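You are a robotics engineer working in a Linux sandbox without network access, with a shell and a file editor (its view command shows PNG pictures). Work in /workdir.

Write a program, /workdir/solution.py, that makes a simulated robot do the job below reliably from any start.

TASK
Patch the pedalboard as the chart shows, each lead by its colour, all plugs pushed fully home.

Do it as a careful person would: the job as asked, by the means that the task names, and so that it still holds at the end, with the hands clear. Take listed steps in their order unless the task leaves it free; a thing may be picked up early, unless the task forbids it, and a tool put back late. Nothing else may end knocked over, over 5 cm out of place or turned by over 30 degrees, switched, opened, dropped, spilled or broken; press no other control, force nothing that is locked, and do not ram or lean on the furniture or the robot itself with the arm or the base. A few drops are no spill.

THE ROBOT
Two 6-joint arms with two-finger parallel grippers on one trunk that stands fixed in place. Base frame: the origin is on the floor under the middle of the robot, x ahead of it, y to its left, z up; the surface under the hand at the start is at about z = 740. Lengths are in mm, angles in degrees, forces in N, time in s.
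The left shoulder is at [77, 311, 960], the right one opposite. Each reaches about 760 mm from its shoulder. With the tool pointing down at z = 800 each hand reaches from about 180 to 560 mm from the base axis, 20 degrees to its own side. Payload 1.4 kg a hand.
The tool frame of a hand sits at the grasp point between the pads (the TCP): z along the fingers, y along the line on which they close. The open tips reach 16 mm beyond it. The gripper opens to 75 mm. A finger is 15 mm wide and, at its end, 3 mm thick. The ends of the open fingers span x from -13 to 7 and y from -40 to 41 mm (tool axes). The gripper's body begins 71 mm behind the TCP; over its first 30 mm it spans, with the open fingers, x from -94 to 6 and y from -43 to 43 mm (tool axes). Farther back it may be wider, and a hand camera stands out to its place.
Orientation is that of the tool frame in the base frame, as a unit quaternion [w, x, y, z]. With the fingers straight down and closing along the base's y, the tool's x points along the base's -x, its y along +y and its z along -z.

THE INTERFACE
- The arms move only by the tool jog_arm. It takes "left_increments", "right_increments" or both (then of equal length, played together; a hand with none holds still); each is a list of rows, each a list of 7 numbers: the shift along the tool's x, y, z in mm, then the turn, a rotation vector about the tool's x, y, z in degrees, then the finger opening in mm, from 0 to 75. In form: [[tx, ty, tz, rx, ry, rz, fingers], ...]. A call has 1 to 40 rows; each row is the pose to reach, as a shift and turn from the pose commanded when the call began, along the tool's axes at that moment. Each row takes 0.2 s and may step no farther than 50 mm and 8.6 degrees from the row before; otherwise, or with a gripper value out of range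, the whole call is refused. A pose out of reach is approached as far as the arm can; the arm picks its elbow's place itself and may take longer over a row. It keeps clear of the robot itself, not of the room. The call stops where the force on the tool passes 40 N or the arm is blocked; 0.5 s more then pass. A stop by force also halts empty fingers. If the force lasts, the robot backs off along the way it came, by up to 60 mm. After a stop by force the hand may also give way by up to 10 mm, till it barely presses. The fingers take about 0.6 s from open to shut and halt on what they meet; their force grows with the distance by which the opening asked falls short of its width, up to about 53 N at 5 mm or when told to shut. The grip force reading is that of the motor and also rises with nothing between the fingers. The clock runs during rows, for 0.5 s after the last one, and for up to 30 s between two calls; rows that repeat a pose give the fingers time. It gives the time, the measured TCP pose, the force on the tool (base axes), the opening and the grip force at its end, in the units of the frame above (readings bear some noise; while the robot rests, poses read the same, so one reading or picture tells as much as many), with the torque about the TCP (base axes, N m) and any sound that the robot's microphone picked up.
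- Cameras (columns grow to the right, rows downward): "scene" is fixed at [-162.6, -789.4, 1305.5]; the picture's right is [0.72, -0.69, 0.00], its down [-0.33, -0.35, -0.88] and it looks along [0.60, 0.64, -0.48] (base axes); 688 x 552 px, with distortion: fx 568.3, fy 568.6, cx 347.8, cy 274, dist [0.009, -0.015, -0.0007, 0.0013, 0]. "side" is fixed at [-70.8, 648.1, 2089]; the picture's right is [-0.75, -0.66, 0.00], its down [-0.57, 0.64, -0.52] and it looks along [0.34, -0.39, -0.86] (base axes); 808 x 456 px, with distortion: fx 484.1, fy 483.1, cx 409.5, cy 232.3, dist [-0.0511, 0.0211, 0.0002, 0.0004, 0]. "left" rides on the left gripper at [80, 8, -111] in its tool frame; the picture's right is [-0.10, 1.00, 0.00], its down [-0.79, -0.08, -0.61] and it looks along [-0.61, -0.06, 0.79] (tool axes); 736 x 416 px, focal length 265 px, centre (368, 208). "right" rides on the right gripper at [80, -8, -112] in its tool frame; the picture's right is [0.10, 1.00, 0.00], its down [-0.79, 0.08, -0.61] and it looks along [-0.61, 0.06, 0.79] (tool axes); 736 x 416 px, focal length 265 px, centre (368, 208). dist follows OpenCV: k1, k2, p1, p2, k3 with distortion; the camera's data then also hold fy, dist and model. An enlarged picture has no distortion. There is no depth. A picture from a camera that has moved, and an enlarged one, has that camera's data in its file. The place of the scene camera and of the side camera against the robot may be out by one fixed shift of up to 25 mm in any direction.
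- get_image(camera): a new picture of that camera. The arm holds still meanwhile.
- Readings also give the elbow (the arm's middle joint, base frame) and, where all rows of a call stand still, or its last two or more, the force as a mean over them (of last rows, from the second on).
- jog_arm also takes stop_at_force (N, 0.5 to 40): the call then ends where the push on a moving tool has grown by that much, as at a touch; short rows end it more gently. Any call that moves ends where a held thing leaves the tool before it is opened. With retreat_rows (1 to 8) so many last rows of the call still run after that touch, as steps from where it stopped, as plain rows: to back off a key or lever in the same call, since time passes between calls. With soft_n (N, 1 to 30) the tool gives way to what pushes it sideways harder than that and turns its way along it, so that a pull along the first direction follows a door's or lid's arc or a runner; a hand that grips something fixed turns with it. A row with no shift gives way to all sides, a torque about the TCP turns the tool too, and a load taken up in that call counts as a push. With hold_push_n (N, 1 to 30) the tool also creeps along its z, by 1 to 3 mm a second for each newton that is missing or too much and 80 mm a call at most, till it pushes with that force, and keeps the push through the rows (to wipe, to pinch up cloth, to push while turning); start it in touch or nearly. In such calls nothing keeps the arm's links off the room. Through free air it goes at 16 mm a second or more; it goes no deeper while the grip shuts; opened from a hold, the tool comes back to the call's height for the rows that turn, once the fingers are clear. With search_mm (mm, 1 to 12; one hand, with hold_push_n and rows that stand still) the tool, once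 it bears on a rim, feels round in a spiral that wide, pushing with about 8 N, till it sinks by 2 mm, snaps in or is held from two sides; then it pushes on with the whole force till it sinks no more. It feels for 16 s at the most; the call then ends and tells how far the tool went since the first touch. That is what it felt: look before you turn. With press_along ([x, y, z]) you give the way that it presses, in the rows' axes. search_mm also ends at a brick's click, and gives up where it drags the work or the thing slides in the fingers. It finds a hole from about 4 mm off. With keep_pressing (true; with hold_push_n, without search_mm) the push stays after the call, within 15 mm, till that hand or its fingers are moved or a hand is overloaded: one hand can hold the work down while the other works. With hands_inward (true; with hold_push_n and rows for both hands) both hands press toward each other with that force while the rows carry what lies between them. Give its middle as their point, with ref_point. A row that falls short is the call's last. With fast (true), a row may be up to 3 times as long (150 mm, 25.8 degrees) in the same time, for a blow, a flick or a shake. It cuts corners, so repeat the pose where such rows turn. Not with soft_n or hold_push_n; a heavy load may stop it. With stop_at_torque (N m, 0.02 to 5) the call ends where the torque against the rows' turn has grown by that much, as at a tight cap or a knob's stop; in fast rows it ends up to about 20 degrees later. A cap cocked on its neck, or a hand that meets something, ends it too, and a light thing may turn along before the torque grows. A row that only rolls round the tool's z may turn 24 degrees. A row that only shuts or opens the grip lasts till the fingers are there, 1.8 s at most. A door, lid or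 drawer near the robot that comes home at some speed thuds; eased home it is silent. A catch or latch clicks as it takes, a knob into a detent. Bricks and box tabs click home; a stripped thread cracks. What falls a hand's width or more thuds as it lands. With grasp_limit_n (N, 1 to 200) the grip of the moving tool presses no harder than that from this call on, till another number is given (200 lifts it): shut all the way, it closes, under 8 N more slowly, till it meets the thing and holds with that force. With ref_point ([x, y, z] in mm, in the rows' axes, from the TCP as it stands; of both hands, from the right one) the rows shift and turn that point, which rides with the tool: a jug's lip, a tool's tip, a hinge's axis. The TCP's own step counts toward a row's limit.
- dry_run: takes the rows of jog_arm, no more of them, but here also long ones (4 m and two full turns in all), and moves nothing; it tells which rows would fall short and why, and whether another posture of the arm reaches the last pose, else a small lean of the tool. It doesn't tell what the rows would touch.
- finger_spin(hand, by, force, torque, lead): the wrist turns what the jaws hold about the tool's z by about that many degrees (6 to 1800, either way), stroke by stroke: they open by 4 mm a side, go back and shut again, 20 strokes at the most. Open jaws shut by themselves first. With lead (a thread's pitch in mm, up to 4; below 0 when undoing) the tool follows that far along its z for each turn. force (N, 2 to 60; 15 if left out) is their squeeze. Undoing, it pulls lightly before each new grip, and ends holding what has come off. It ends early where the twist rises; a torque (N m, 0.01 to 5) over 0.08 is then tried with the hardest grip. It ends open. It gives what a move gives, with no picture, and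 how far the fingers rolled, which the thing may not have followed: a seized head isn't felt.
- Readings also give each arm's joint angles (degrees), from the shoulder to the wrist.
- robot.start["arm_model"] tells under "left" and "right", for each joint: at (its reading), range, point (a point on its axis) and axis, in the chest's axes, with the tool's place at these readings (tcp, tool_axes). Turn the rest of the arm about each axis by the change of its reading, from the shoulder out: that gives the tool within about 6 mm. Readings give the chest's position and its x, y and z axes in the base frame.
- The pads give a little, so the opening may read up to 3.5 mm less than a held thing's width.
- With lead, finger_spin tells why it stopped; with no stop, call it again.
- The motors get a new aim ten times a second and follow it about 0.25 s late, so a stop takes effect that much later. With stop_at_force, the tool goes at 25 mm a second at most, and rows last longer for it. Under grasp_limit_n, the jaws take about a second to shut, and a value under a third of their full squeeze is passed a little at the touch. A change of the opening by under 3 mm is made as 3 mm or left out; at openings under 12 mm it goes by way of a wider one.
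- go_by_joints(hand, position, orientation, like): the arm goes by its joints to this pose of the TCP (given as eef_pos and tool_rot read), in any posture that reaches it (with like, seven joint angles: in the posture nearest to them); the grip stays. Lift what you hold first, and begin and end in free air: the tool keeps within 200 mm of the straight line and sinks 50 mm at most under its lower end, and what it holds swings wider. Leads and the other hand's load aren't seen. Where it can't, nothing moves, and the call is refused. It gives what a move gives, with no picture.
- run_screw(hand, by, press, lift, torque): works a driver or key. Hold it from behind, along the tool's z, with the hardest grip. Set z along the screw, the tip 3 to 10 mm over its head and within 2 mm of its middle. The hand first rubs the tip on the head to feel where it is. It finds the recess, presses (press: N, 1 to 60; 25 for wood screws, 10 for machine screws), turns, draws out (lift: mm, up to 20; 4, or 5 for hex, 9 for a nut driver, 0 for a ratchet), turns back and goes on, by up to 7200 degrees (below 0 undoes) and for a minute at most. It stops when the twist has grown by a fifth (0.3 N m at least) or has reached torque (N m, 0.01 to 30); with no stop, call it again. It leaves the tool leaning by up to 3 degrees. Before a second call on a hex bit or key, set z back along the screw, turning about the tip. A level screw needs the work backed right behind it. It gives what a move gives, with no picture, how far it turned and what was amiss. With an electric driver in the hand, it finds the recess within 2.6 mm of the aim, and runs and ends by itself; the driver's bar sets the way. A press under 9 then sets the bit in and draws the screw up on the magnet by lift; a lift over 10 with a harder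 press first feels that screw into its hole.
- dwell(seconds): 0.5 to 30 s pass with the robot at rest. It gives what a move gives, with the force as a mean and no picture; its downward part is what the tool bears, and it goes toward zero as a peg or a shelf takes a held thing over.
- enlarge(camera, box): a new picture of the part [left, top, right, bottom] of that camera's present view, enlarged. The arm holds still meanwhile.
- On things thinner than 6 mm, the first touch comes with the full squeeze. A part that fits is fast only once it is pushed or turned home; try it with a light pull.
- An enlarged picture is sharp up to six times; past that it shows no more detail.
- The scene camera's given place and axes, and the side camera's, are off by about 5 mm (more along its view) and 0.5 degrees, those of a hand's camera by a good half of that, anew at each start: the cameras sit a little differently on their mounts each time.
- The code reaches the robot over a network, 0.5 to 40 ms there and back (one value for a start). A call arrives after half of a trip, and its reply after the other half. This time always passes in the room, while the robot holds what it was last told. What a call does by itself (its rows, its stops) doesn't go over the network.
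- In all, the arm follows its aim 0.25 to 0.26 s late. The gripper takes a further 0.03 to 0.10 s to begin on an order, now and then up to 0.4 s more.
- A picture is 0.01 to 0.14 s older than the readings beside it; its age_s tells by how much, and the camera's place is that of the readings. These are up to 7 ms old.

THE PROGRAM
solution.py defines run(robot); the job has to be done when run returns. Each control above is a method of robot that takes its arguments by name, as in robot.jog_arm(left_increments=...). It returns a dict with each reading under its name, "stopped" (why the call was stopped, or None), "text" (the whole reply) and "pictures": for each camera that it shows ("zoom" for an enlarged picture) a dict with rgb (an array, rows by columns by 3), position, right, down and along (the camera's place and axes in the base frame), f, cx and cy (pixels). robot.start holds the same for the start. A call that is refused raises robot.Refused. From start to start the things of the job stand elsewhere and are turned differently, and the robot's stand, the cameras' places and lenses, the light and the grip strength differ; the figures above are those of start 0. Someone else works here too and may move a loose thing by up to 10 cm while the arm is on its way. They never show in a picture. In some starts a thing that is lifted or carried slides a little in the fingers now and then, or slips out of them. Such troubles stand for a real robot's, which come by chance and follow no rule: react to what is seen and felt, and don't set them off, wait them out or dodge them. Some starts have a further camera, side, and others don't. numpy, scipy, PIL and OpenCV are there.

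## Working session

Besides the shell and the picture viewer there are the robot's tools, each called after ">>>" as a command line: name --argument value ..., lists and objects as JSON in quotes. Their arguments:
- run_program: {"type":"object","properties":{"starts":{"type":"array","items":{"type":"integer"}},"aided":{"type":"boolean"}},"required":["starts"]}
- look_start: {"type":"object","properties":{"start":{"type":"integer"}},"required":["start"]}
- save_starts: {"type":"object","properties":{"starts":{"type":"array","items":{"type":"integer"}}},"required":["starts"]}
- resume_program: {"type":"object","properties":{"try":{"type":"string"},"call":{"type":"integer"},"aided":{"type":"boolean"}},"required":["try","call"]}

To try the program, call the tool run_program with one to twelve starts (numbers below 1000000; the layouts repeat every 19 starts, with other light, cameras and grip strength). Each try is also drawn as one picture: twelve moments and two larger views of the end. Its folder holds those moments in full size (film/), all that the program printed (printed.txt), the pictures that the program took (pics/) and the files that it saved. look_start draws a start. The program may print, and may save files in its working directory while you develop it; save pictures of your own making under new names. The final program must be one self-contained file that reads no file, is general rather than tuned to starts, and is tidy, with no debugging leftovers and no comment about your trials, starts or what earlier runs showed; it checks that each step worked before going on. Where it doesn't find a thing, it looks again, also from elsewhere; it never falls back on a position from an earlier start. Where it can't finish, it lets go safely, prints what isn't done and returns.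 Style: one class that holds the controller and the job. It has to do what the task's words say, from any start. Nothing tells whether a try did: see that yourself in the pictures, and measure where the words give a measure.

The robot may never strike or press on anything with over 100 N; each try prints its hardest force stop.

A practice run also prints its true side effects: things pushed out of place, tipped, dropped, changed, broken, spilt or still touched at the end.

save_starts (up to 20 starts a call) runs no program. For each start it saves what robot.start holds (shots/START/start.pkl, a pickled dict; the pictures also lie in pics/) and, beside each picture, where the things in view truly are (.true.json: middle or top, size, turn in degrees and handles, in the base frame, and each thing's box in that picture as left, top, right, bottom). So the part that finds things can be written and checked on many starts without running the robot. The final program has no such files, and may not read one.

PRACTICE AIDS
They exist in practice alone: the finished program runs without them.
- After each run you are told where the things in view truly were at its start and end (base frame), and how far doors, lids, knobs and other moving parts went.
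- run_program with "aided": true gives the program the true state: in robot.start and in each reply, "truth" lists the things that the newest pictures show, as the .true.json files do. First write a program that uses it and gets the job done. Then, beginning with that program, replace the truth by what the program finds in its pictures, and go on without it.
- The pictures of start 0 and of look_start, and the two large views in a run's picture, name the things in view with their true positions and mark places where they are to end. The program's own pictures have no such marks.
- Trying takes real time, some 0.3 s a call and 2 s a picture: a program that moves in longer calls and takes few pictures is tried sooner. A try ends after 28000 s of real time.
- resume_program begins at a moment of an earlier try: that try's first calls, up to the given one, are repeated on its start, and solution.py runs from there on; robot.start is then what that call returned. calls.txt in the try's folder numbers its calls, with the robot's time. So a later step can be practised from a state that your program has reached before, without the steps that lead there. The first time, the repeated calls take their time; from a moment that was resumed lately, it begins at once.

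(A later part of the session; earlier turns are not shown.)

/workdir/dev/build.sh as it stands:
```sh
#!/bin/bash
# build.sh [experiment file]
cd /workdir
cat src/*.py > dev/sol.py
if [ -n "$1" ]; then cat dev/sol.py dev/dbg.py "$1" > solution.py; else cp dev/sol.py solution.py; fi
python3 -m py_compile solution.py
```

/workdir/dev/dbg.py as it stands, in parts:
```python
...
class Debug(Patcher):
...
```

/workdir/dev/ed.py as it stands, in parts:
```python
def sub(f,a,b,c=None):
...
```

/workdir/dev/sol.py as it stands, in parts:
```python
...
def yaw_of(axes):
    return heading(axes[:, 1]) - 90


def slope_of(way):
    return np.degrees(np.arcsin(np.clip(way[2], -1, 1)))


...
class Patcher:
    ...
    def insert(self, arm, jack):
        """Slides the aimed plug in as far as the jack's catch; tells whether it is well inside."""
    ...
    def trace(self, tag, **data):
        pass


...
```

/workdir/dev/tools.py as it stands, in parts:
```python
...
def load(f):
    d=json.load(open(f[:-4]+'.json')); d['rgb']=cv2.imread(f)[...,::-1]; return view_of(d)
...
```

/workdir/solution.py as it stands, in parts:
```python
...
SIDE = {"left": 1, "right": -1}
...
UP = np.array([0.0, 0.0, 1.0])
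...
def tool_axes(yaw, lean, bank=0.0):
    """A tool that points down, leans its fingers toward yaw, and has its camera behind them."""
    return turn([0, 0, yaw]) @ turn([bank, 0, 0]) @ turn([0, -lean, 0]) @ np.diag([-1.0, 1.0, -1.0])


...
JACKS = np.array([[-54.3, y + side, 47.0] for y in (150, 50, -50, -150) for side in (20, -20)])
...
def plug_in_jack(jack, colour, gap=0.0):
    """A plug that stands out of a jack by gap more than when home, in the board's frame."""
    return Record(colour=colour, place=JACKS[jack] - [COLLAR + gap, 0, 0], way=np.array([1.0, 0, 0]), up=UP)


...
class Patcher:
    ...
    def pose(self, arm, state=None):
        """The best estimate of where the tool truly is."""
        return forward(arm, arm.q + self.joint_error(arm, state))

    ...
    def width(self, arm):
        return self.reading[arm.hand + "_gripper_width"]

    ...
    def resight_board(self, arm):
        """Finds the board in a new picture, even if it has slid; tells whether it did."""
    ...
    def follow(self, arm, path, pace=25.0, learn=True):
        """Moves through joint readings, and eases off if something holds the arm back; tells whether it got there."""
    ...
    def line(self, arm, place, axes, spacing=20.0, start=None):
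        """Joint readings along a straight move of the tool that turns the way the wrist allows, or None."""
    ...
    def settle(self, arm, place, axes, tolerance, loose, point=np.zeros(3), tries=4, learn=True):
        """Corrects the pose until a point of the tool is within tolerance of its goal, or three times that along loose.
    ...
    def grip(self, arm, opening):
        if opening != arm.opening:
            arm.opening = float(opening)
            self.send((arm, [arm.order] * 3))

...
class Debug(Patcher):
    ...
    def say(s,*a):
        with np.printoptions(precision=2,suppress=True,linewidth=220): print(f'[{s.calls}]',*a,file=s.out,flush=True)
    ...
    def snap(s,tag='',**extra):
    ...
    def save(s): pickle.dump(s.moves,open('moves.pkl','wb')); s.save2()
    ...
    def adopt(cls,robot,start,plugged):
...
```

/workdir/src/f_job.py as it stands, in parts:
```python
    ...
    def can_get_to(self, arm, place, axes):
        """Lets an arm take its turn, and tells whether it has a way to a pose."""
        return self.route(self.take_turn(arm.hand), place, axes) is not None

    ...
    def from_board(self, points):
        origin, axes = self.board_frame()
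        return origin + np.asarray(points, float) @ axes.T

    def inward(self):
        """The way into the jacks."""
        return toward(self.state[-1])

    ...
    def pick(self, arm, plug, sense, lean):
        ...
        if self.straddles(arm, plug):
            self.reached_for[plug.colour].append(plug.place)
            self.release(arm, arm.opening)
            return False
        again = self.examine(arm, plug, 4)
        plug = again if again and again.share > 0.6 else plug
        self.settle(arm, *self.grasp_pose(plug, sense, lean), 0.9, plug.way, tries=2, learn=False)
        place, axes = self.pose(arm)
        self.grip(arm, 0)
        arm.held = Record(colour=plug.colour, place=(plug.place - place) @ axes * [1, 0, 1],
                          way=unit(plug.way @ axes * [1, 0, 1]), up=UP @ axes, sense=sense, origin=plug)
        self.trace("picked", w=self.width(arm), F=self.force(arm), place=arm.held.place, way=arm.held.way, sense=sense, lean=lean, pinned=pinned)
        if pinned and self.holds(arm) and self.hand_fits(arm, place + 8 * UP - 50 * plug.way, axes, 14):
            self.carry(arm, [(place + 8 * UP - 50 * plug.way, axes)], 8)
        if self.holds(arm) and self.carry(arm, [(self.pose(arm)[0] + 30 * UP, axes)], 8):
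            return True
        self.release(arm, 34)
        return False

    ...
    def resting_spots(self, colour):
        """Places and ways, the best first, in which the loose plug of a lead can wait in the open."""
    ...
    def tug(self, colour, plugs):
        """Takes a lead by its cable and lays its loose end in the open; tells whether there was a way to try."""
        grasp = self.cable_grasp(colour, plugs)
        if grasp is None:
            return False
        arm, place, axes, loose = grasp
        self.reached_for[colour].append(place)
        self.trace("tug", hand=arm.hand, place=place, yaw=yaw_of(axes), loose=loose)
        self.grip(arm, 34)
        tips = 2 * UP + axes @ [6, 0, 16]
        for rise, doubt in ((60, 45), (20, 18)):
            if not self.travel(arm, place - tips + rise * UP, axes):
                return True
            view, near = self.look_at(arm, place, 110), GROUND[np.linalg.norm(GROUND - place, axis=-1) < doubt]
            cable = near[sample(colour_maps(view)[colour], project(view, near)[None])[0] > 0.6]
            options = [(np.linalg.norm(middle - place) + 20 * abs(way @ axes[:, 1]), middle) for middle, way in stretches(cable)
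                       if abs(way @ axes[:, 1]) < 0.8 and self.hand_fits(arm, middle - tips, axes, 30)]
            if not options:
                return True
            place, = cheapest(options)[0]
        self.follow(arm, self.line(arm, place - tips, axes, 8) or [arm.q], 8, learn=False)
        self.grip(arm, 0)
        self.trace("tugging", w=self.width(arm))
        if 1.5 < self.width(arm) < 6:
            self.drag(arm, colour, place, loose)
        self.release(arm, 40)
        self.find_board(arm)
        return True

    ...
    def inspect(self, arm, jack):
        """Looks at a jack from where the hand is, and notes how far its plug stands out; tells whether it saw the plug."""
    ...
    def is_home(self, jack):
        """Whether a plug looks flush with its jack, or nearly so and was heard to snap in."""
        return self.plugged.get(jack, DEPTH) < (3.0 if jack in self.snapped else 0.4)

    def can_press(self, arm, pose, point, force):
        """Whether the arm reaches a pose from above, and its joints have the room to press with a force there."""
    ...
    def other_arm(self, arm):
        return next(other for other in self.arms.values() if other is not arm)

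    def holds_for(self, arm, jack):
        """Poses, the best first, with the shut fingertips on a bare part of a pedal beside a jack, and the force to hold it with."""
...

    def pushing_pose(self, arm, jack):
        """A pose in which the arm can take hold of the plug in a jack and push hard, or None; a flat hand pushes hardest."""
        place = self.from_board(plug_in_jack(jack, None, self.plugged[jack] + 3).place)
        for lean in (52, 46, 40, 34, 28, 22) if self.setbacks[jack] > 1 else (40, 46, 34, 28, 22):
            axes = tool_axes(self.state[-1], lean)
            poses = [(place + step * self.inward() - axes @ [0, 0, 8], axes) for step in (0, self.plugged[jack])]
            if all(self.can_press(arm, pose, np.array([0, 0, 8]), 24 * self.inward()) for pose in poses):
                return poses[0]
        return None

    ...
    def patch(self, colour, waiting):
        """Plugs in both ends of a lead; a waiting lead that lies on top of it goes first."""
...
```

View /workdir/tmp/v.jpg

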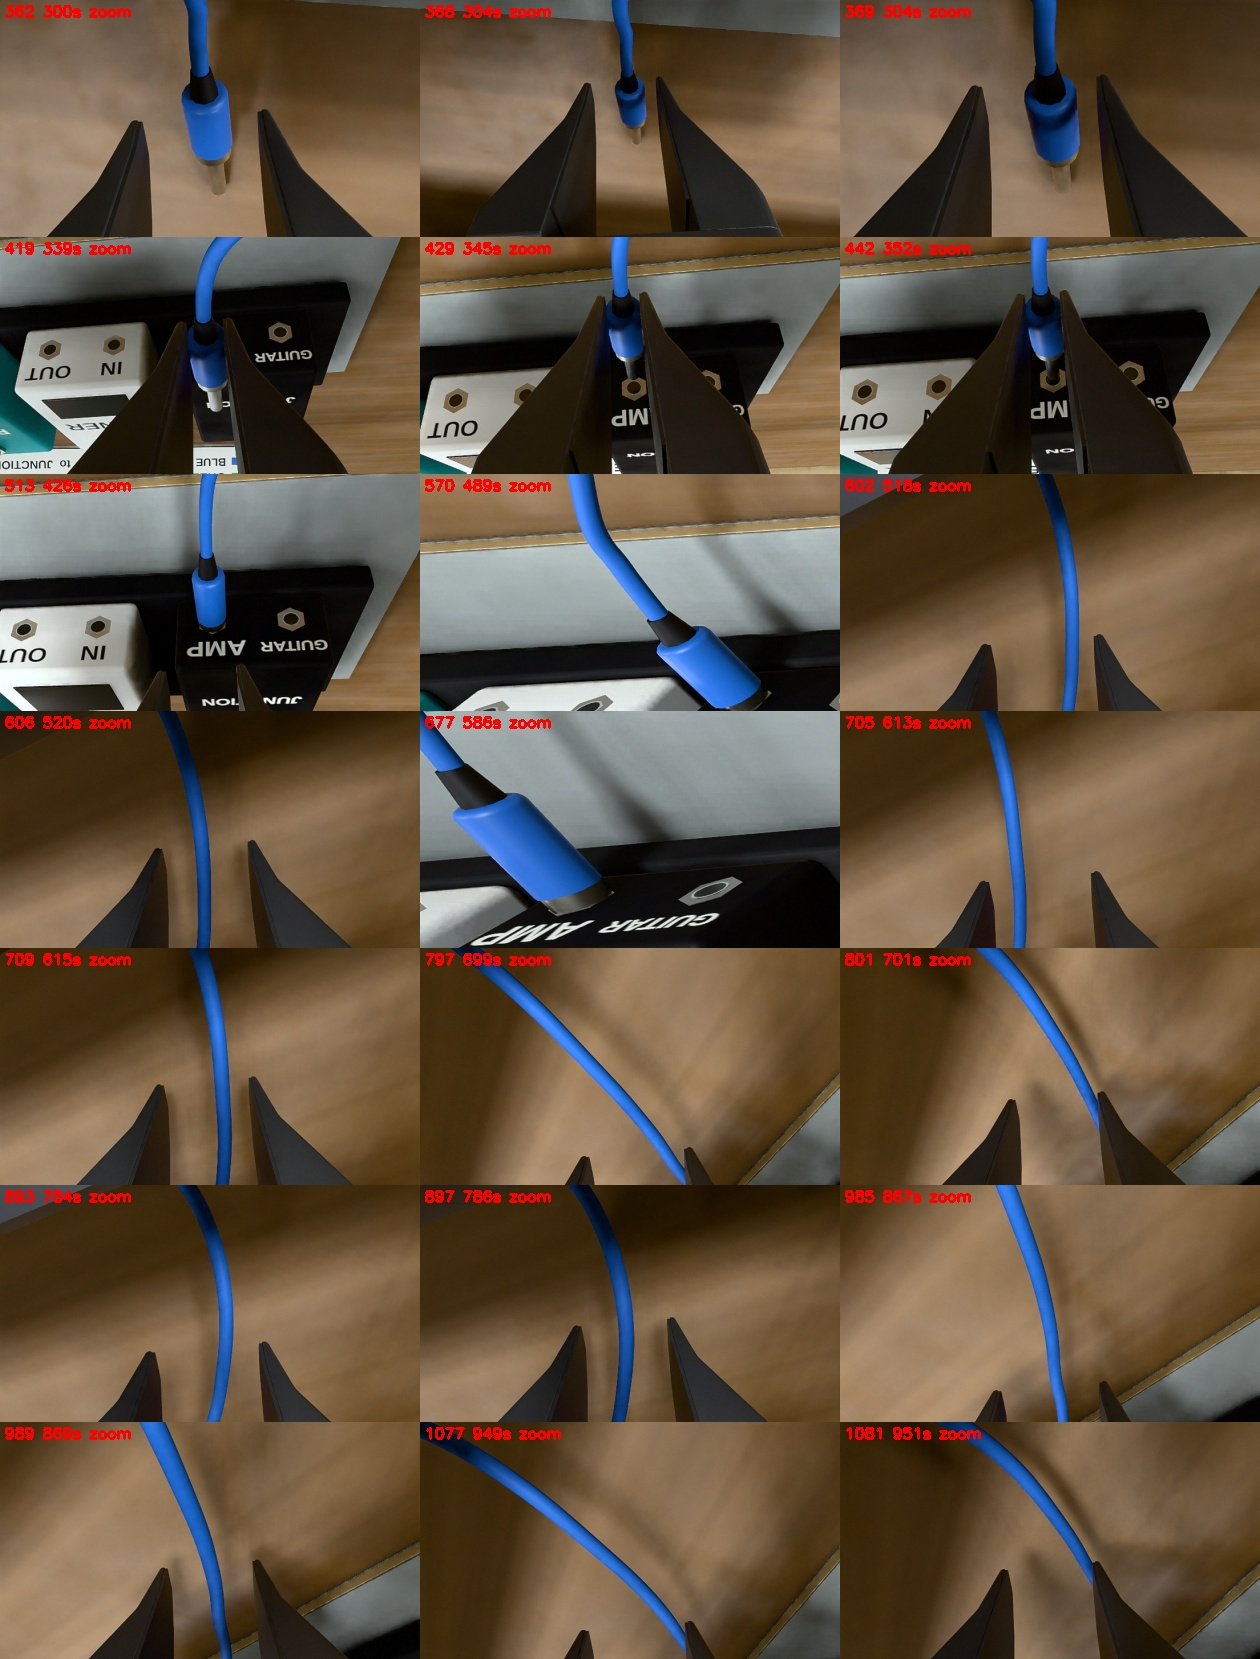

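View /workdir/runs/061_start162/film.png

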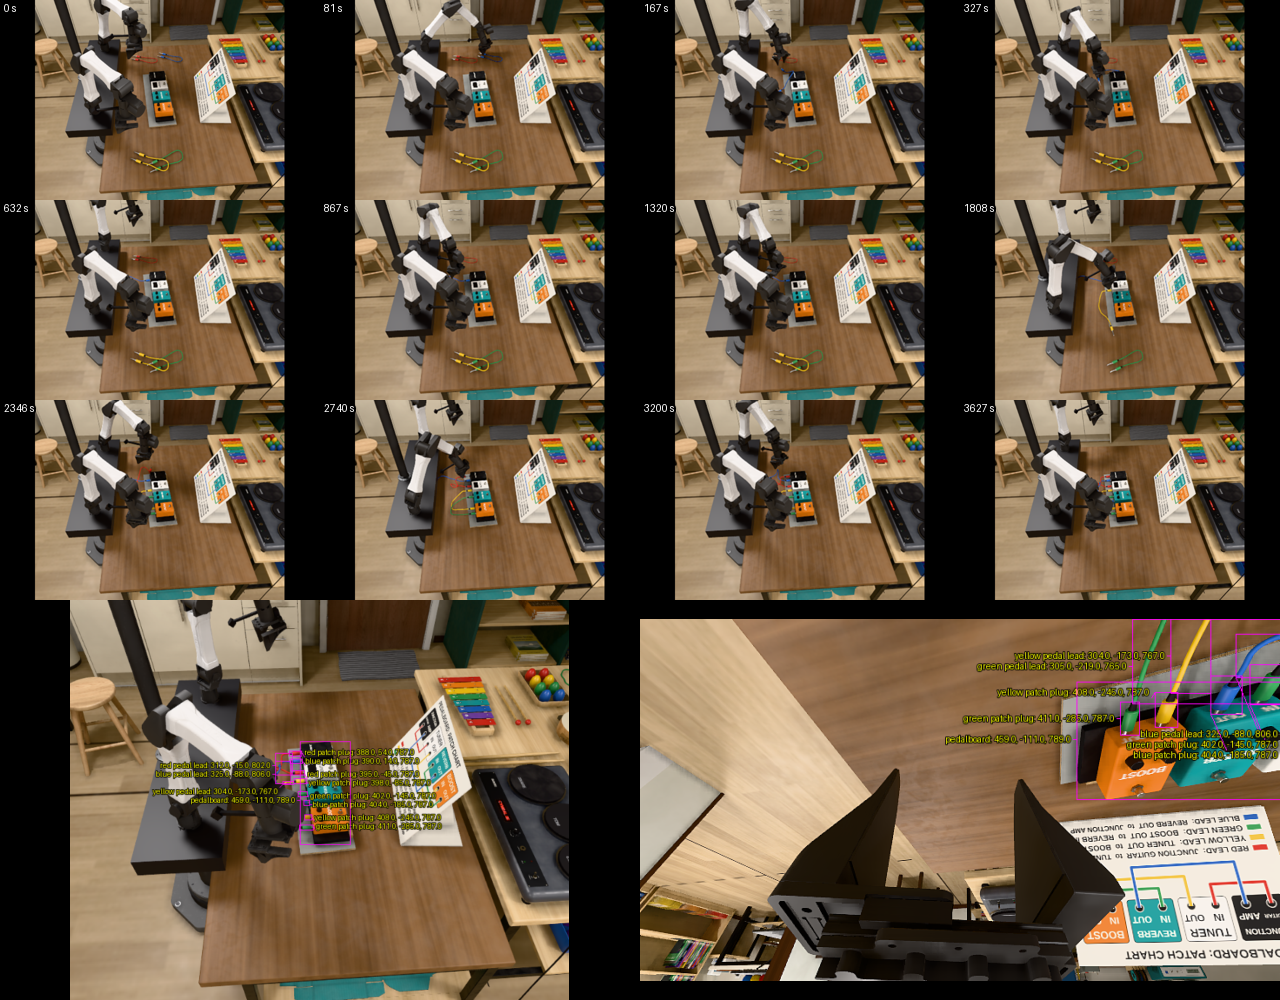

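```bash
cd /workdir && cat > tmp/r4.py <<'E'
class D2(Debug):
    def drag(s,arm,colour,start,loose):
        s.snap('drag',hand=arm.hand,colour=colour,start=start,loose=loose)
        s.say('spots',len(s.resting_spots(colour)))
        return super().drag(arm,colour,start,loose)
def run(robot):
    d=D2.adopt(robot,162,[1]); d.cap=330
    d.last_seen['blue']=[d.from_board([-170,200,0])]
    try: d.patch('blue',[])
    finally: d.save()
E
dev/build.sh tmp/r4.py && tail -3 solution.py; sed -n 76,107p src/f_job.py
```

```text
    d.last_seen['blue']=[d.from_board([-170,200,0])]
    try: d.patch('blue',[])
    finally: d.save()
    def hand_fits(self, arm, place, axes, opening, spare=0.0):
        """Whether the hand can come down to a pose without meeting the board or the table, with some mm to spare."""
        fingers = np.vstack([(FINGER_SKIN + [0, opening / 2, 0]) * [1, side, 1] for side in (-1, 1)])
        camera = place + axes @ arm.eye - 22 * UP
        return (self.headroom(place + fingers @ axes.T, 1) > -5 and self.headroom(place + PALM @ axes.T, 10 + spare) > 10 + spare
                and self.headroom(camera[None], 28 + spare) > 6 + spare and camera[2] > TABLE + 12)

    def clutter(self, points, colours):
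        """The share of these points on the table that have one of these leads lying there."""
        cells = np.clip((points[..., :2] - CORNER) / CELL + 0.5, 0, np.array(GROUND.shape[:2]) - 1).astype(int)
        return sum(self.lying[colour][cells[..., 0], cells[..., 1]].mean() for colour in colours)

    def crowding(self, points, colour):
        """How much these points on the table are in the way of the other leads, lying loose or looped between their jacks."""
        x, y, _ = self.on_board(points).T
        loops = [JACKS[list(jacks), 1] for jacks in self.chart.values() if all(jack in self.plugged for jack in jacks)]
        return (self.clutter(points, set(TINTS) - {colour})
                + 0.1 * sum(((x > -245) & (y > ends.min() - 25) & (y < ends.max() + 25)).mean() for ends in loops))

    def in_the_open(self, place, way):
        """Whether a plug lying there is clear of the board and of the robot's stand."""
        ground = self.footprint(place - RADIUS * UP, way, range(-30, 51, 8), (0, 8, 16))
        return place[0] > 240 and self.headroom(ground, 2) >= 0

    @staticmethod
    def footprint(place, way, along, aside):
        """A grid of points beside and along a lying plug."""
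        side = np.cross(UP, way)
        return np.array([place + s * way + sign * t * side for s in along for t in aside for sign in (-1, 1)])

    # ------------------------------------------------------------ finding things
```

>>> resume_program --try "061_start162" --call 521 --aided true

```text
start 162: the program crashed; ended at 768 s after 330 calls; force stops 0; side effects: none; picture: runs/064_start162/film.png
truly, at the start (base frame, mm): red pedal lead middle [390.0, 301.0, 743.0]; red patch plug middle [290.0, 350.0, 747.0], turned -105.0 degrees; red patch plug middle [279.0, 309.0, 747.0], turned -105.0 degrees; yellow pedal lead middle [400.0, -595.0, 752.0]; yellow patch plug middle [309.0, -532.0, 747.0], turned -115.0 degrees; yellow patch plug middle [292.0, -570.0, 747.0], turned -115.0 degrees; green pedal lead middle [487.0, -566.0, 743.0]; green patch plug middle [378.0, -589.0, 747.0], turned -68.0 degrees; green patch plug middle [394.0, -627.0, 747.0], turned -68.0 degrees; blue pedal lead middle [597.0, 310.0, 743.0]; blue patch plug middle [505.0, 373.0, 747.0], turned -113.0 degrees; blue patch plug middle [488.0, 334.0, 747.0], turned -113.0 degrees; pedalboard middle [451.0, -112.0, 789.0], turned -86.0 degrees; patching work board middle [436.0, -113.0, 751.0], turned -86.0 degrees
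truly, at the end (base frame, mm): red pedal lead middle [390.0, 301.0, 743.0]; red patch plug middle [290.0, 350.0, 747.0], turned -105.0 degrees; red patch plug middle [279.0, 309.0, 747.0], turned -105.0 degrees; yellow pedal lead middle [400.0, -595.0, 752.0]; yellow patch plug middle [309.0, -532.0, 747.0], turned -115.0 degrees; yellow patch plug middle [292.0, -570.0, 747.0], turned -115.0 degrees; green pedal lead middle [487.0, -566.0, 743.0]; green patch plug middle [378.0, -589.0, 747.0], turned -68.0 degrees; green patch plug middle [394.0, -627.0, 747.0], turned -68.0 degrees; blue pedal lead middle [213.0, 56.0, 773.0]; blue patch plug middle [78.0, 73.0, 677.0], turned -79.0 degrees; blue patch plug middle [386.0, 15.0, 787.0], turned 93.0 degrees
Traceback (most recent call last):
  File "solution.py", line 2026, in run
    try: d.patch('blue',[])
         ~~~~~~~^^^^^^^^^^^
  File "solution.py", line 1866, in patch
    plugs, over = self.locate(colour, len(jacks))
                  ~~~~~~~~~~~^^^^^^^^^^^^^^^^^^^^
  File "solution.py", line 1974, in locate
    def locate(s,colour,count): s.snap('locate',colour=colour); return super().locate(colour,count)
                                                                       ~~~~~~~~~~~~~~^^^^^^^^^^^^^^
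  File "solution.py", line 1201, in locate
    arm, view, maps = self.survey(visited[-1])
                      ~~~~~~~~~~~^^^^^^^^^^^^^
  File "solution.py", line 1165, in survey
    if self.joints_for(arm, place, axes, 3) is not None and self.travel(arm, place, axes):
                                                            ~~~~~~~~~~~^^^^^^^^^^^^^^^^^^
  File "solution.py", line 1034, in travel
    return path is not None and self.follow(arm, path, 35)
                                ~~~~~~~~~~~^^^^^^^^^^^^^^^
  File "solution.py", line 891, in follow
    if not self.sweep((arm, self.orders_for(arm, path)), pace=pace):
           ~~~~~~~~~~^^^^^^^^^^^^^^^^^^^^^^^^^^^^^^^^^^^^^^^^^^^^^^
  File "solution.py", line 877, in sweep
    return self.rehearse(*tracks) and self.send(*tracks)
           ~~~~~~~~~~~~~^^^^^^^^^
  File "solution.py", line 821, in rehearse
    reply = self.robot.dry_run(**{arm.hand + "_increments": rows_for(arm, np.array(orders)[picks]) for arm, orders in tracks})
  File "solution.py", line 1995, in f
    if s.calls>getattr(s,'cap',1e9): raise RuntimeError('call cap')
                                     ^^^^^^^^^^^^^^^^^^^^^^^^^^^^^^
RuntimeError: call cap
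```

```bash
cd /workdir && grep -v "\] look\|\] board view\|\] board step\|\] centre\|\] settle" runs/064_start162/log.txt | cut -c1-200 | head -60; ls runs/064_start162/*.pkl
```

```text
[11] guess guess=[430 -50   5] score=0.49
[15] guess guess=[450 -90   5] score=0.6
[66] SNAP locate {'colour': 'blue'}
[130] located colour=blue plugs=[] over=set()
[138] tug hand=left place=[236.25  77.5  744.  ] yaw=-19.2 loose=140.85
[150] tugging w=0.3
[159] guess guess=[ 460 -120    5] score=0.54
[159] SNAP locate {'colour': 'blue'}
[226] located colour=blue plugs=[] over=set()
[234] tug hand=left place=[238.37  79.62 744.  ] yaw=-18.58 loose=140.11
[246] tugging w=0.3
[255] guess guess=[ 460 -120    5] score=0.59
[255] SNAP locate {'colour': 'blue'}
[304] examine place=[386.32 -18.08 774.84] yaw=14.47 slope=7.98 score=0.74 share=0.37 crossed=0
runs/064_start162/moves.pkl
runs/064_start162/snap_159.pkl
runs/064_start162/snap_255.pkl
runs/064_start162/snap_66.pkl
runs/064_start162/trace.pkl
```

```bash
cd /workdir && python3 - <<'E'
import sys,pickle,numpy as np
sys.path.insert(0,'dev')
src=open('dev/sol.py').read()
import __main__
exec(src,__main__.__dict__)
class U(pickle.Unpickler):
    def find_class(s,m,n):
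        if n=='Record': return Record
        return super().find_class(m,n)
tr=U(open('runs/064_start162/trace.pkl','rb')).load()
np.set_printoptions(precision=1,suppress=True,linewidth=200)
for t in tr:
    if 136<=t['call']<=152 or 232<=t['call']<=248:
        a=t['arms']['left']; p,ax=a['pose']
        print(t['call'],t['tag'],p,'tips',p+ax@[6,0,16],'cam',p+ax@a['eye'],round(yaw_of(ax)),round(slope_of(ax[:,2])),a['w'])
mv=U(open('runs/064_start162/moves.pkl','rb')).load()
for m in mv:
    if 136<=m['call']<=153: p,ax=m['pose']; print(m['call'],p+ax@[6,0,16],m['w'],m['F'],m['ok'],m['order']-m['q'])
print([t for t in tr if t['tag']=='tugging'][0]['truth'])
E
ls runs/064_start162/pics | sort -n | awk -F_ '$1>120 && $1<165' | grep png | tr '\n' ' '
```

```text
138 tug [286.4 486.7 970. ] tips [283.8 485.7 953.2] cam [ 188.6  461.6 1063.7] 20 -79 74.9
143 look [242.4  72.5 812.6] tips [234.6  75.  797.6] cam [184.2 102.4 933.8] -19 -82 33.9
147 look [236.9  50.4 778.4] tips [229.1  53.1 763.5] cam [178.9  78.4 900.2] -19 -82 33.9
150 tugging [243.8  57.1 757.6] tips [236.3  59.9 742.5] cam [185.   87.7 878.4] -20 -83 0.3
234 tug [290.9 491.2 969.7] tips [288.7 490.3 952.8] cam [ 191.2  465.3 1061. ] 20 -78 74.9
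239 look [246.3  76.2 817.8] tips [238.5  78.7 802.9] cam [188.8 104.9 939.6] -18 -82 33.6
243 look [231.5  54.5 777.5] tips [223.7  57.1 762.5] cam [173.4  82.6 899.2] -19 -82 33.6
246 tugging [243.5  58.8 757.5] tips [236.1  61.5 742.4] cam [183.9  88.8 878. ] -20 -83 0.3
137 [ 284.8 -485.2  951.9] 74.9 [-2.8  3.7 -1.7] True [-0.3  0.8 -1.   0.5 -0.6 -0.6]
139 [283.7 485.6 953.2] 33.9 [4.1 3.3 1.7] True [-0.2 -0.6  0.5  0.3 -0.7 -0.6]
142 [234.6  75.  797.6] 33.9 [-0.1 -0.5  2.4] True [-0.   0.9  0.2 -0.3 -0.2  0.1]
146 [229.1  53.1 763.5] 33.9 [-3.   5.1  1.3] True [ 0.2  1.1 -0.8 -0.9 -0.   0.2]
149 [235.8  60.  742.8] 33.9 [-0.2 -0.7  2.8] True [-0.3  1.2  0.7 -1.   0.9 -0.7]
150 [236.3  59.9 742.5] 0.3 [-0.3 -0.9  2.2] True [-0.3  1.2  0.6 -0.8  0.9 -0.2]
151 [236.1  60.6 741.9] 40.3 [-1.1  0.1  2.6] True [-0.3  1.1  0.6 -0.8  0.8 -0.2]
[{'name': 'red pedal lead', 'centre': [390.0, 301.0, 743.0], 'corners': [[444.0, 273.0, 742.0], [450.0, 309.0, 742.0], [324.0, 340.0, 747.0], [313.0, 300.0, 747.0]], 'top_z': 747.0}, {'name': 'red patch plug', 'centre': [290.0, 350.0, 747.0], 'size': [14.0, 14.0, 70.0], 'yaw': -105.0, 'tilt': 90, 'foot_top_z': [740.0, 754.0]}, {'name': 'red patch plug', 'centre': [279.0, 309.0, 747.0], 'size': [14.0, 14.0, 70.0], 'yaw': -105.0, 'tilt': 90, 'foot_top_z': [740.0, 754.0]}, {'name': 'yellow pedal lead', 'centre': [400.0, -595.0, 752.0], 'corners': [[441.0, -639.0, 755.0], [460.0, -596.0, 754.0], [341.0, -547.0, 747.0], [323.0, -585.0, 747.0]], 'top_z': 757.0}, {'name': 'yellow patch plug', 'centre': [309.0, -532.0, 747.0], 'size': [14.0, 14.0, 70.0], 'yaw': -115.0, 'tilt': 90, 'foot_top_z': [740.0, 755.0]}, {'name': 'yellow patch plug', 'centre': [292.0, -570.0, 747.0], 'size': [14.0, 14.0, 70.0], 'yaw': -115.0, 'tilt': 90, 'foot_top_z':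 [740.0, 755.0]}, {'name': 'green pedal lead', 'centre': [487.0, -566.0, 743.0], 'corners': [[427.0, -614.0, 747.0], [542.0, -571.0, 742.0], [530.0, -523.0, 742.0], [411.0, -575.0, 747.0]], 'top_z': 747.0}, {'name': 'green patch plug', 'centre': [378.0, -589.0, 747.0], 'size': [14.0, 14.0, 70.0], 'yaw': -68.0, 'tilt': 90, 'foot_top_z': [740.0, 754.0]}, {'name': 'green patch plug', 'centre': [394.0, -627.0, 747.0], 'size': [14.0, 14.0, 70.0], 'yaw': -68.0, 'tilt': 90, 'foot_top_z': [740.0, 754.0]}, {'name': 'blue pedal lead', 'centre': [213.0, 57.0, 772.0], 'corners': [[351.0, 13.0, 787.0], [351.0, 13.0, 787.0], [86.0, 70.0, 709.0], [86.0, 70.0, 709.0]], 'top_z': 788.0}, {'name': 'blue patch plug', 'centre': [77.0, 76.0, 676.0], 'size': [14.0, 14.0, 70.0], 'yaw': -74.0, 'tilt': 17, 'foot_top_z': [639.0, 712.0]}, {'name': 'blue patch plug', 'centre': [386.0, 15.0, 787.0], 'size': [14.0, 14.0, 70.0], 'yaw': 93.0, 'tilt': 90, 'foot_top_z': [777.0, 797.0]}, {'name': 'patching work board', 'centre': [438.0, -112.0, 751.0], 'size': [480.0, 170.0, 23.0], 'yaw': -86.0, 'tilt': 0, 'foot_top_z': [740.0, 763.0]}, {'name': 'pedalboard', 'centre': [453.0, -111.0, 789.0], 'size': [430.0, 112.0, 81.0], 'yaw': -87.0, 'tilt': 0, 'foot_top_z': [749.0, 830.0]}]
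```

```bash
cd /workdir && cat dev/ed.py && python3 - <<'E'
import sys; sys.path.insert(0,'dev')
from ed import sub
sub('f_job.py','''        self.follow(arm, self.line(arm, place - tips, axes, 8) or [arm.q], 8, learn=False)
        self.grip(arm, 0)
        self.trace("tugging", w=self.width(arm))
        if 1.5 < self.width(arm) < 6:
            self.drag(arm, colour, place, loose)
''','''        for rise in (0, 15, 30):  # a stiff cable may arch clear of the table
            self.grip(arm, 34)
            self.follow(arm, self.line(arm, place - tips + rise * UP, axes, 8) or [arm.q], 8, learn=False)
            self.grip(arm, 0)
            self.trace("tugging", w=self.width(arm), rise=rise)
            if 1.5 < self.width(arm) < 6:
                self.drag(arm, colour, place + rise * UP, loose)
                break
            if self.width(arm) >= 6:
                break
''')
s=open('src/f_job.py').read()
a=s.index('    def pushing_pose(self, arm, jack):'); b=s.index('        self.grip(arm, 0)\n        place, axes = self.pose(arm)\n        barrel')
s=s[:a]+'''    def pushing_pose(self, jack, lean, step=0.0):
        """The tool's pose for taking hold of the plug in a jack, moved inward by step."""
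        axes = tool_axes(self.state[-1], lean)
        return self.from_board(plug_in_jack(jack, None, self.plugged[jack] + 3 - step).place) - axes @ [0, 0, 8], axes

    def pushing_leans(self, arm, jack):
        """The leans, the best first, at which the arm can push hard on the plug in a jack; a flat hand pushes hardest."""
        leans = (52, 46, 40, 34, 28, 22, 16) if self.setbacks[jack] > 1 else (40, 46, 34, 28, 22, 16)
        return [lean for lean in leans if all(self.can_press(arm, self.pushing_pose(jack, lean, step), np.array([0, 0, 8]),
                                                             24 * self.inward()) for step in (0, self.plugged[jack]))]

    def push_home(self, jack):
        """Takes hold again of a plug that is not home, and pushes it."""
        self.setbacks[jack] += 1
        arms = [arm for arm in self.arms.values() if self.pushing_leans(arm, jack) and any(self.holds_for(self.other_arm(arm), jack))]
        if not arms:
            return
        arms.sort(key=lambda arm: -SIDE[arm.hand] * JACKS[jack, 1])
        arm = arms[(self.setbacks[jack] - 1) % len(arms)]
        lean = next((lean for lean in self.pushing_leans(arm, jack) if self.can_get_to(arm, *self.pushing_pose(jack, lean, -4))), None)
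        self.trace("pushing", hand=arm.hand, lean=lean)
        if lean is None:
            return
        self.grip(arm, 27)
        for rise, tolerance in ((45, 9), (16, 1.2), (0, 0.8)):
            place, axes = self.pushing_pose(jack, lean)
            if not (self.travel if rise > 20 else self.move)(arm, place + rise * UP, axes):
                return
            self.settle(arm, place + rise * UP, axes, tolerance, self.inward())
            if rise and not self.resight_board(arm) or rise > 20 and self.inspect(arm, jack) and self.is_home(jack):
                return
'''+s[b:]
open('src/f_job.py','w').write(s)
E
grep -n "pushing_pose" src/*.py dev/dbg.py | cut -c1-120
cat > tmp/r3.py <<'E'
def run(robot):
    d=Debug.adopt(robot,168,[1,2,3,4,5,6,7]); d.cap=500
    d.plugged[0]=10.0
    try: d.patch('red',[])
    finally: d.save()
E
dev/build.sh tmp/r3.py && grep -c "pushing_leans" solution.py
```

```text
def sub(f,a,b,c=None):
    f='/workdir/src/'+f
    s=open(f).read()
    if c is None:
        assert s.count(a)==1,(a,s.count(a)); s=s.replace(a,b)
    else:
        assert s.count(a)==1,(a,s.count(a))
        i=s.index(a); j=s.index(b,i); s=s[:i]+c+s[j:]
    open(f,'w').write(s)
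src/f_job.py:821:    def pushing_pose(self, jack, lean, step=0.0):
src/f_job.py:829:        return [lean for lean in leans if all(self.can_press(arm, self.pushing_pose(jack, lean, step), 
src/f_job.py:840:        lean = next((lean for lean in self.pushing_leans(arm, jack) if self.can_get_to(arm, *self.pushi
src/f_job.py:846:            place, axes = self.pushing_pose(jack, lean)
3
```

```bash
cd /workdir && python3 - <<'E'
import sys; sys.path.insert(0,'dev')
from ed import sub
sub('f_job.py','''            if 1.5 < self.width(arm) < 6:
                self.drag(arm, colour, place + rise * UP, loose)
                break
            if self.width(arm) >= 6:
                break
''','''            if self.width(arm) > 1.5:
                break
        if 1.5 < self.width(arm) < 6:
            self.drag(arm, colour, place + rise * UP, loose)
''')
E
dev/build.sh tmp/r3.py && grep -n -A12 "for rise in (0, 15, 30)" solution.py
```

```text
1568:        for rise in (0, 15, 30):  # a stiff cable may arch clear of the table
1569-            self.grip(arm, 34)
1570-            self.follow(arm, self.line(arm, place - tips + rise * UP, axes, 8) or [arm.q], 8, learn=False)
1571-            self.grip(arm, 0)
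1572-            self.trace("tugging", w=self.width(arm), rise=rise)
1573-            if self.width(arm) > 1.5:
1574-                break
1575-        if 1.5 < self.width(arm) < 6:
1576-            self.drag(arm, colour, place + rise * UP, loose)
1577-        self.release(arm, 40)
1578-        self.find_board(arm)
1579-        return True
1580-
```

>>> resume_program --try "061_start168" --call 2318 --aided true

```text
start 168: the program ran to its end; ended at 1991 s after 120 calls; force stops 0; side effects: none; picture: runs/065_start168/film.png
truly, at the start (base frame, mm): red pedal lead middle [526.0, 573.0, 743.0]; red patch plug middle [415.0, 563.0, 747.0], turned -74.0 degrees; red patch plug middle [427.0, 522.0, 747.0], turned -74.0 degrees; yellow pedal lead middle [406.0, -552.0, 749.0]; yellow patch plug middle [323.0, -479.0, 747.0], turned -121.0 degrees; yellow patch plug middle [302.0, -515.0, 747.0], turned -121.0 degrees; green pedal lead middle [539.0, -515.0, 743.0]; green patch plug middle [431.0, -537.0, 747.0], turned -68.0 degrees; green patch plug middle [446.0, -576.0, 747.0], turned -68.0 degrees; blue pedal lead middle [519.0, 494.0, 743.0]; blue patch plug middle [411.0, 469.0, 747.0], turned -66.0 degrees; blue patch plug middle [428.0, 430.0, 747.0], turned -66.0 degrees
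truly, at the end (base frame, mm): red pedal lead middle [254.0, 71.0, 770.0]; red patch plug middle [364.0, 36.0, 787.0], turned 96.0 degrees; red patch plug middle [353.0, 135.0, 787.0], turned 97.0 degrees; yellow pedal lead middle [279.0, -94.0, 764.0]; yellow patch plug middle [387.0, -163.0, 787.0], turned 96.0 degrees; yellow patch plug middle [369.0, -4.0, 787.0], turned 97.0 degrees; green pedal lead middle [282.0, -142.0, 766.0]; green patch plug middle [392.0, -202.0, 787.0], turned 96.0 degrees; green patch plug middle [376.0, -64.0, 787.0], turned 97.0 degrees; blue pedal lead middle [296.0, -12.0, 771.0]; blue patch plug middle [358.0, 95.0, 787.0], turned 97.0 degrees; blue patch plug middle [380.0, -103.0, 787.0], turned 96.0 degrees; pedalboard middle [431.0, -27.0, 789.0], turned -83.0 degrees; patching work board middle [416.0, -29.0, 751.0], turned -83.0 degrees; patch chart middle [777.0, -95.0, 873.0], turned -87.0 degrees
```

```bash
cd /workdir && grep -v "\] look\|\] board view\|\] board step\|\] centre\|\] settle\|^right hand" runs/065_start168/log.txt | cut -c1-170 | head -40; dev/build.sh tmp/r4.py; sed -i 's/d.cap=330/d.cap=700/' tmp/r4.py; dev/build.sh tmp/r4.py; tail -5 solution.py
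```

```text
[11] guess guess=[440 -40   5] score=0.75
[49] SNAP push_home {'jack': 0}
[53] rehearsal text=left hand would fall short: row 17 (row 17: the arm would meet the robot's body; short by 26.0 mm and 0.0 degrees; no clear posture reaches the last p
[54] rehearsal text=left hand would fall short: row 18 (row 18: the arm would meet the robot's body; short by 25.0 mm and 1.0 degrees; no clear posture reaches the last p
[55] rehearsal text=left hand would fall short: row 21 (row 21: the arm would meet the robot's body; short by 10.0 mm and 0.0 degrees; no clear posture reaches the last p
[56] rehearsal text=left hand would fall short: row 21 (row 21: the arm would meet the robot's body; short by 10.0 mm and 0.0 degrees; no clear posture reaches the last p
[57] rehearsal text=left hand would fall short: row 13 (row 13: the arm would meet the robot's body; short by 33.0 mm and 6.0 degrees; no clear posture reaches the last p
[58] pushing hand=left lean=28
[64] inspect jack=0 gap=10.05 share=0.9 place=[-27.85  -0.4    0.25] way=[1.   0.01 0.02]
[64]    TRUE ([431.0, -27.0, 789.0], -83.0, [(array([-14.4,   0.6,   0. ]), 91, 97.0)])
[82] SNAP drive_home {'hand': 'left', 'jack': 0}
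[83] rehearsal text=left hand would fall short: row 3.. (row 3: the arm would meet the other arm; short by 190.0 mm and 41.0 degrees; another posture of the arm reaches t
[84] rehearsal text=left hand would fall short: row 3.. (row 3: the arm would meet the other arm; short by 190.0 mm and 41.0 degrees; another posture of the arm reaches t
[85] rehearsal text=left hand would fall short: row 3.. (row 3: the arm would meet the other arm; short by 190.0 mm and 41.0 degrees; another posture of the arm reaches t
[86] rehearsal text=left hand would fall short: row 3.. (row 3: the arm would meet the other arm; short by 8.0 mm and 2.0 degrees; another posture of the arm reaches the 
[87] rehearsal text=left hand would fall short: row 3.. (row 3: the arm would meet the other arm; short by 100.0 mm and 22.0 degrees; another posture of the arm reaches t
[88] rehearsal text=left hand would fall short: row 3.. (row 3: the arm would meet the other arm; short by 190.0 mm and 41.0 degrees; another posture of the arm reaches t
[89] rehearsal text=left hand would fall short: row 11.. (row 11: the arm would meet the other arm; short by 4.0 mm and 0.0 degrees; another posture of the arm reaches th
[96] holding hand=right spot=[ 8.  30.  75.1] yaw=39.42 slope=-70.0 force=[ -9.52  -1.21 -24.  ]
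[105] shove n=21 heard= off=[21.    1.05  0.91] jack=0 helper=[ 7.24 29.79 92.79]
[107] NOTE ['heard: snap']
[107] shove n=23 heard=heard: snap off=[30.24  0.85  2.23] jack=0 helper=[ 7.05 30.32 92.94]
[120] inspect jack=0 gap=-0.1 share=0.8 place=[-17.7   -0.46   0.36] way=[1.   0.01 0.02]
[120]    TRUE ([431.0, -27.0, 789.0], -83.0, [(array([-3.4,  0.3,  0. ]), 90, 97.0)])
def run(robot):
    d=D2.adopt(robot,162,[1]); d.cap=700
    d.last_seen['blue']=[d.from_board([-170,200,0])]
    try: d.patch('blue',[])
    finally: d.save()
```

>>> resume_program --try "061_start162" --call 521 --aided true

```text
start 162: the program crashed; ended at 1161 s after 700 calls; force stops 0; side effects: none; picture: runs/066_start162/film.png
truly, at the start (base frame, mm): red pedal lead middle [390.0, 301.0, 743.0]; red patch plug middle [290.0, 350.0, 747.0], turned -105.0 degrees; red patch plug middle [279.0, 309.0, 747.0], turned -105.0 degrees; yellow pedal lead middle [400.0, -595.0, 752.0]; yellow patch plug middle [309.0, -532.0, 747.0], turned -115.0 degrees; yellow patch plug middle [292.0, -570.0, 747.0], turned -115.0 degrees; green pedal lead middle [487.0, -566.0, 743.0]; green patch plug middle [378.0, -589.0, 747.0], turned -68.0 degrees; green patch plug middle [394.0, -627.0, 747.0], turned -68.0 degrees; blue pedal lead middle [597.0, 310.0, 743.0]; blue patch plug middle [505.0, 373.0, 747.0], turned -113.0 degrees; blue patch plug middle [488.0, 334.0, 747.0], turned -113.0 degrees; pedalboard middle [451.0, -112.0, 789.0], turned -86.0 degrees; patching work board middle [436.0, -113.0, 751.0], turned -86.0 degrees
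truly, at the end (base frame, mm): red pedal lead middle [390.0, 301.0, 743.0]; red patch plug middle [290.0, 350.0, 747.0], turned -105.0 degrees; red patch plug middle [279.0, 309.0, 747.0], turned -105.0 degrees; yellow pedal lead middle [400.0, -595.0, 752.0]; yellow patch plug middle [309.0, -532.0, 747.0], turned -115.0 degrees; yellow patch plug middle [292.0, -570.0, 747.0], turned -115.0 degrees; green pedal lead middle [487.0, -566.0, 743.0]; green patch plug middle [378.0, -589.0, 747.0], turned -68.0 degrees; green patch plug middle [394.0, -627.0, 747.0], turned -68.0 degrees; blue pedal lead middle [212.0, 55.0, 773.0]; blue patch plug middle [386.0, 15.0, 787.0], turned 93.0 degrees; pedalboard middle [453.0, -111.0, 789.0], turned -87.0 degrees
Traceback (most recent call last):
  File "solution.py", line 2035, in run
    try: d.patch('blue',[])
         ~~~~~~~^^^^^^^^^^^
  File "solution.py", line 1880, in patch
    elif not (self.advance(plugs, jacks, choosy=True) or self.tug(colour, plugs) or self.advance(plugs, jacks, choosy=False)):
                                                         ~~~~~~~~^^^^^^^^^^^^^^^
  File "solution.py", line 1559, in tug
    if not self.travel(arm, place - tips + rise * UP, axes):
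           ~~~~~~~~~~~^^^^^^^^^^^^^^^^^^^^^^^^^^^^^^^^^^^^^
  File "solution.py", line 1034, in travel
    return path is not None and self.follow(arm, path, 35)
                                ~~~~~~~~~~~^^^^^^^^^^^^^^^
  File "solution.py", line 891, in follow
    if not self.sweep((arm, self.orders_for(arm, path)), pace=pace):
           ~~~~~~~~~~^^^^^^^^^^^^^^^^^^^^^^^^^^^^^^^^^^^^^^^^^^^^^^
  File "solution.py", line 877, in sweep
    return self.rehearse(*tracks) and self.send(*tracks)
           ~~~~~~~~~~~~~^^^^^^^^^
  File "solution.py", line 821, in rehearse
    reply = self.robot.dry_run(**{arm.hand + "_increments": rows_for(arm, np.array(orders)[picks]) for arm, orders in tracks})
  File "solution.py", line 2004, in f
    if s.calls>getattr(s,'cap',1e9): raise RuntimeError('call cap')
                                     ^^^^^^^^^^^^^^^^^^^^^^^^^^^^^^
RuntimeError: call cap
```

```bash
cd /workdir && grep -v "\] look\|\] board view\|\] board step\|\] centre\|\] settle\|^right hand" runs/066_start162/log.txt | cut -c1-170 | head -60; sed -n '/^def stretches/,/^def /p' src/c_plug.py
```

```text
[11] guess guess=[430 -50   5] score=0.48
[15] guess guess=[450 -90   0] score=0.59
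[66] SNAP locate {'colour': 'blue'}
[112] examine place=[388.68 -29.95 766.28] yaw=8.2 slope=8.87 score=0.74 share=0.17 crossed=0
[141] located colour=blue plugs=[] over=set()
[149] tug hand=left place=[228.4  77.5 744. ] yaw=-20.32 loose=134.73
[161] tugging w=0.0 rise=0
[165] tugging w=2.2 rise=15
[165] SNAP drag {'hand': 'left', 'colour': 'blue', 'start': array([221.07,  62.05, 759.  ]), 'loose': np.float64(134.72626701101015)}
[165] spots 465
[174] guess guess=[ 460 -120    5] score=0.56
[174] SNAP locate {'colour': 'blue'}
[241] located colour=blue plugs=[] over=set()
[246] rehearsal text=right hand would fall short: row 26.. (row 26: the arm would meet the robot's body; short by 22.0 mm and 0.0 degrees; no clear posture reaches the la
[247] rehearsal text=right hand would fall short: row 29.. (row 29: the arm would meet the robot's body; short by 26.0 mm and 0.0 degrees; no clear posture reaches the la
[248] rehearsal text=right hand would fall short: row 31.. (row 31: the arm would meet the robot's body; short by 27.0 mm and 0.0 degrees; no clear posture reaches the la
[249] rehearsal text=right hand would fall short: row 31.. (row 31: the arm would meet the robot's body; short by 8.0 mm and 0.0 degrees; no clear posture reaches the las
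[250] rehearsal text=right hand would fall short: row 13 (row 13: the arm would meet the robot's body; short by 60.0 mm and 8.0 degrees; no clear posture reaches the last
[254] tug hand=left place=[233.75  80.   744.  ] yaw=-19.2 loose=136.38
[266] tugging w=0.3 rise=0
[270] tugging w=1.9 rise=15
[270] SNAP drag {'hand': 'left', 'colour': 'blue', 'start': array([231.67,  62.59, 759.  ]), 'loose': np.float64(136.37652986884893)}
[270] spots 465
[279] guess guess=[ 460 -120    5] score=0.57
[279] SNAP locate {'colour': 'blue'}
[346] located colour=blue plugs=[] over=set()
[354] tug hand=left place=[255.   72.5 744. ] yaw=-57.99 loose=157.48
[359] SNAP locate {'colour': 'blue'}
[427] located colour=blue plugs=[] over=set()
[435] tug hand=left place=[234.33  80.58 744.  ] yaw=-18.37 loose=136.81
[447] tugging w=0.0 rise=0
[451] tugging w=2.2 rise=15
[451] SNAP drag {'hand': 'left', 'colour': 'blue', 'start': array([223.57,  64.55, 759.  ]), 'loose': np.float64(136.81216328386375)}
[451] spots 465
[460] guess guess=[ 460 -120    0] score=0.61
[460] SNAP locate {'colour': 'blue'}
[527] located colour=blue plugs=[] over=set()
[535] tug hand=left place=[256.6  71.7 744. ] yaw=-56.69 loose=159.24
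[540] SNAP locate {'colour': 'blue'}
[590] examine place=[385.33 -20.14 774.45] yaw=2.12 slope=0.28 score=0.74 share=0.42 crossed=0
[609] located colour=blue plugs=[] over=set()
[617] tug hand=left place=[276.67  61.85 744.  ] yaw=-65.2 loose=179.79
[622] SNAP locate {'colour': 'blue'}
[690] located colour=blue plugs=[] over=set()
[698] tug hand=left place=[233.4  80.  744. ] yaw=-20.32 loose=136.47
def stretches(cable):
    """The middles and ways of the short, plain stretches among points that lie on a cable."""
    for point in cable[::max(1, len(cable) // 80)]:
        near = cable[np.linalg.norm(cable - point, axis=1) < 13]
        if len(near) >= 8:
            sizes, ways = np.linalg.svd(near - near.mean(0), full_matrices=False)[1:]
            if sizes[1] < 0.45 * sizes[0]:
                yield near.mean(0), ways[0]


def plug_in_jack(jack, colour, gap=0.0):
```

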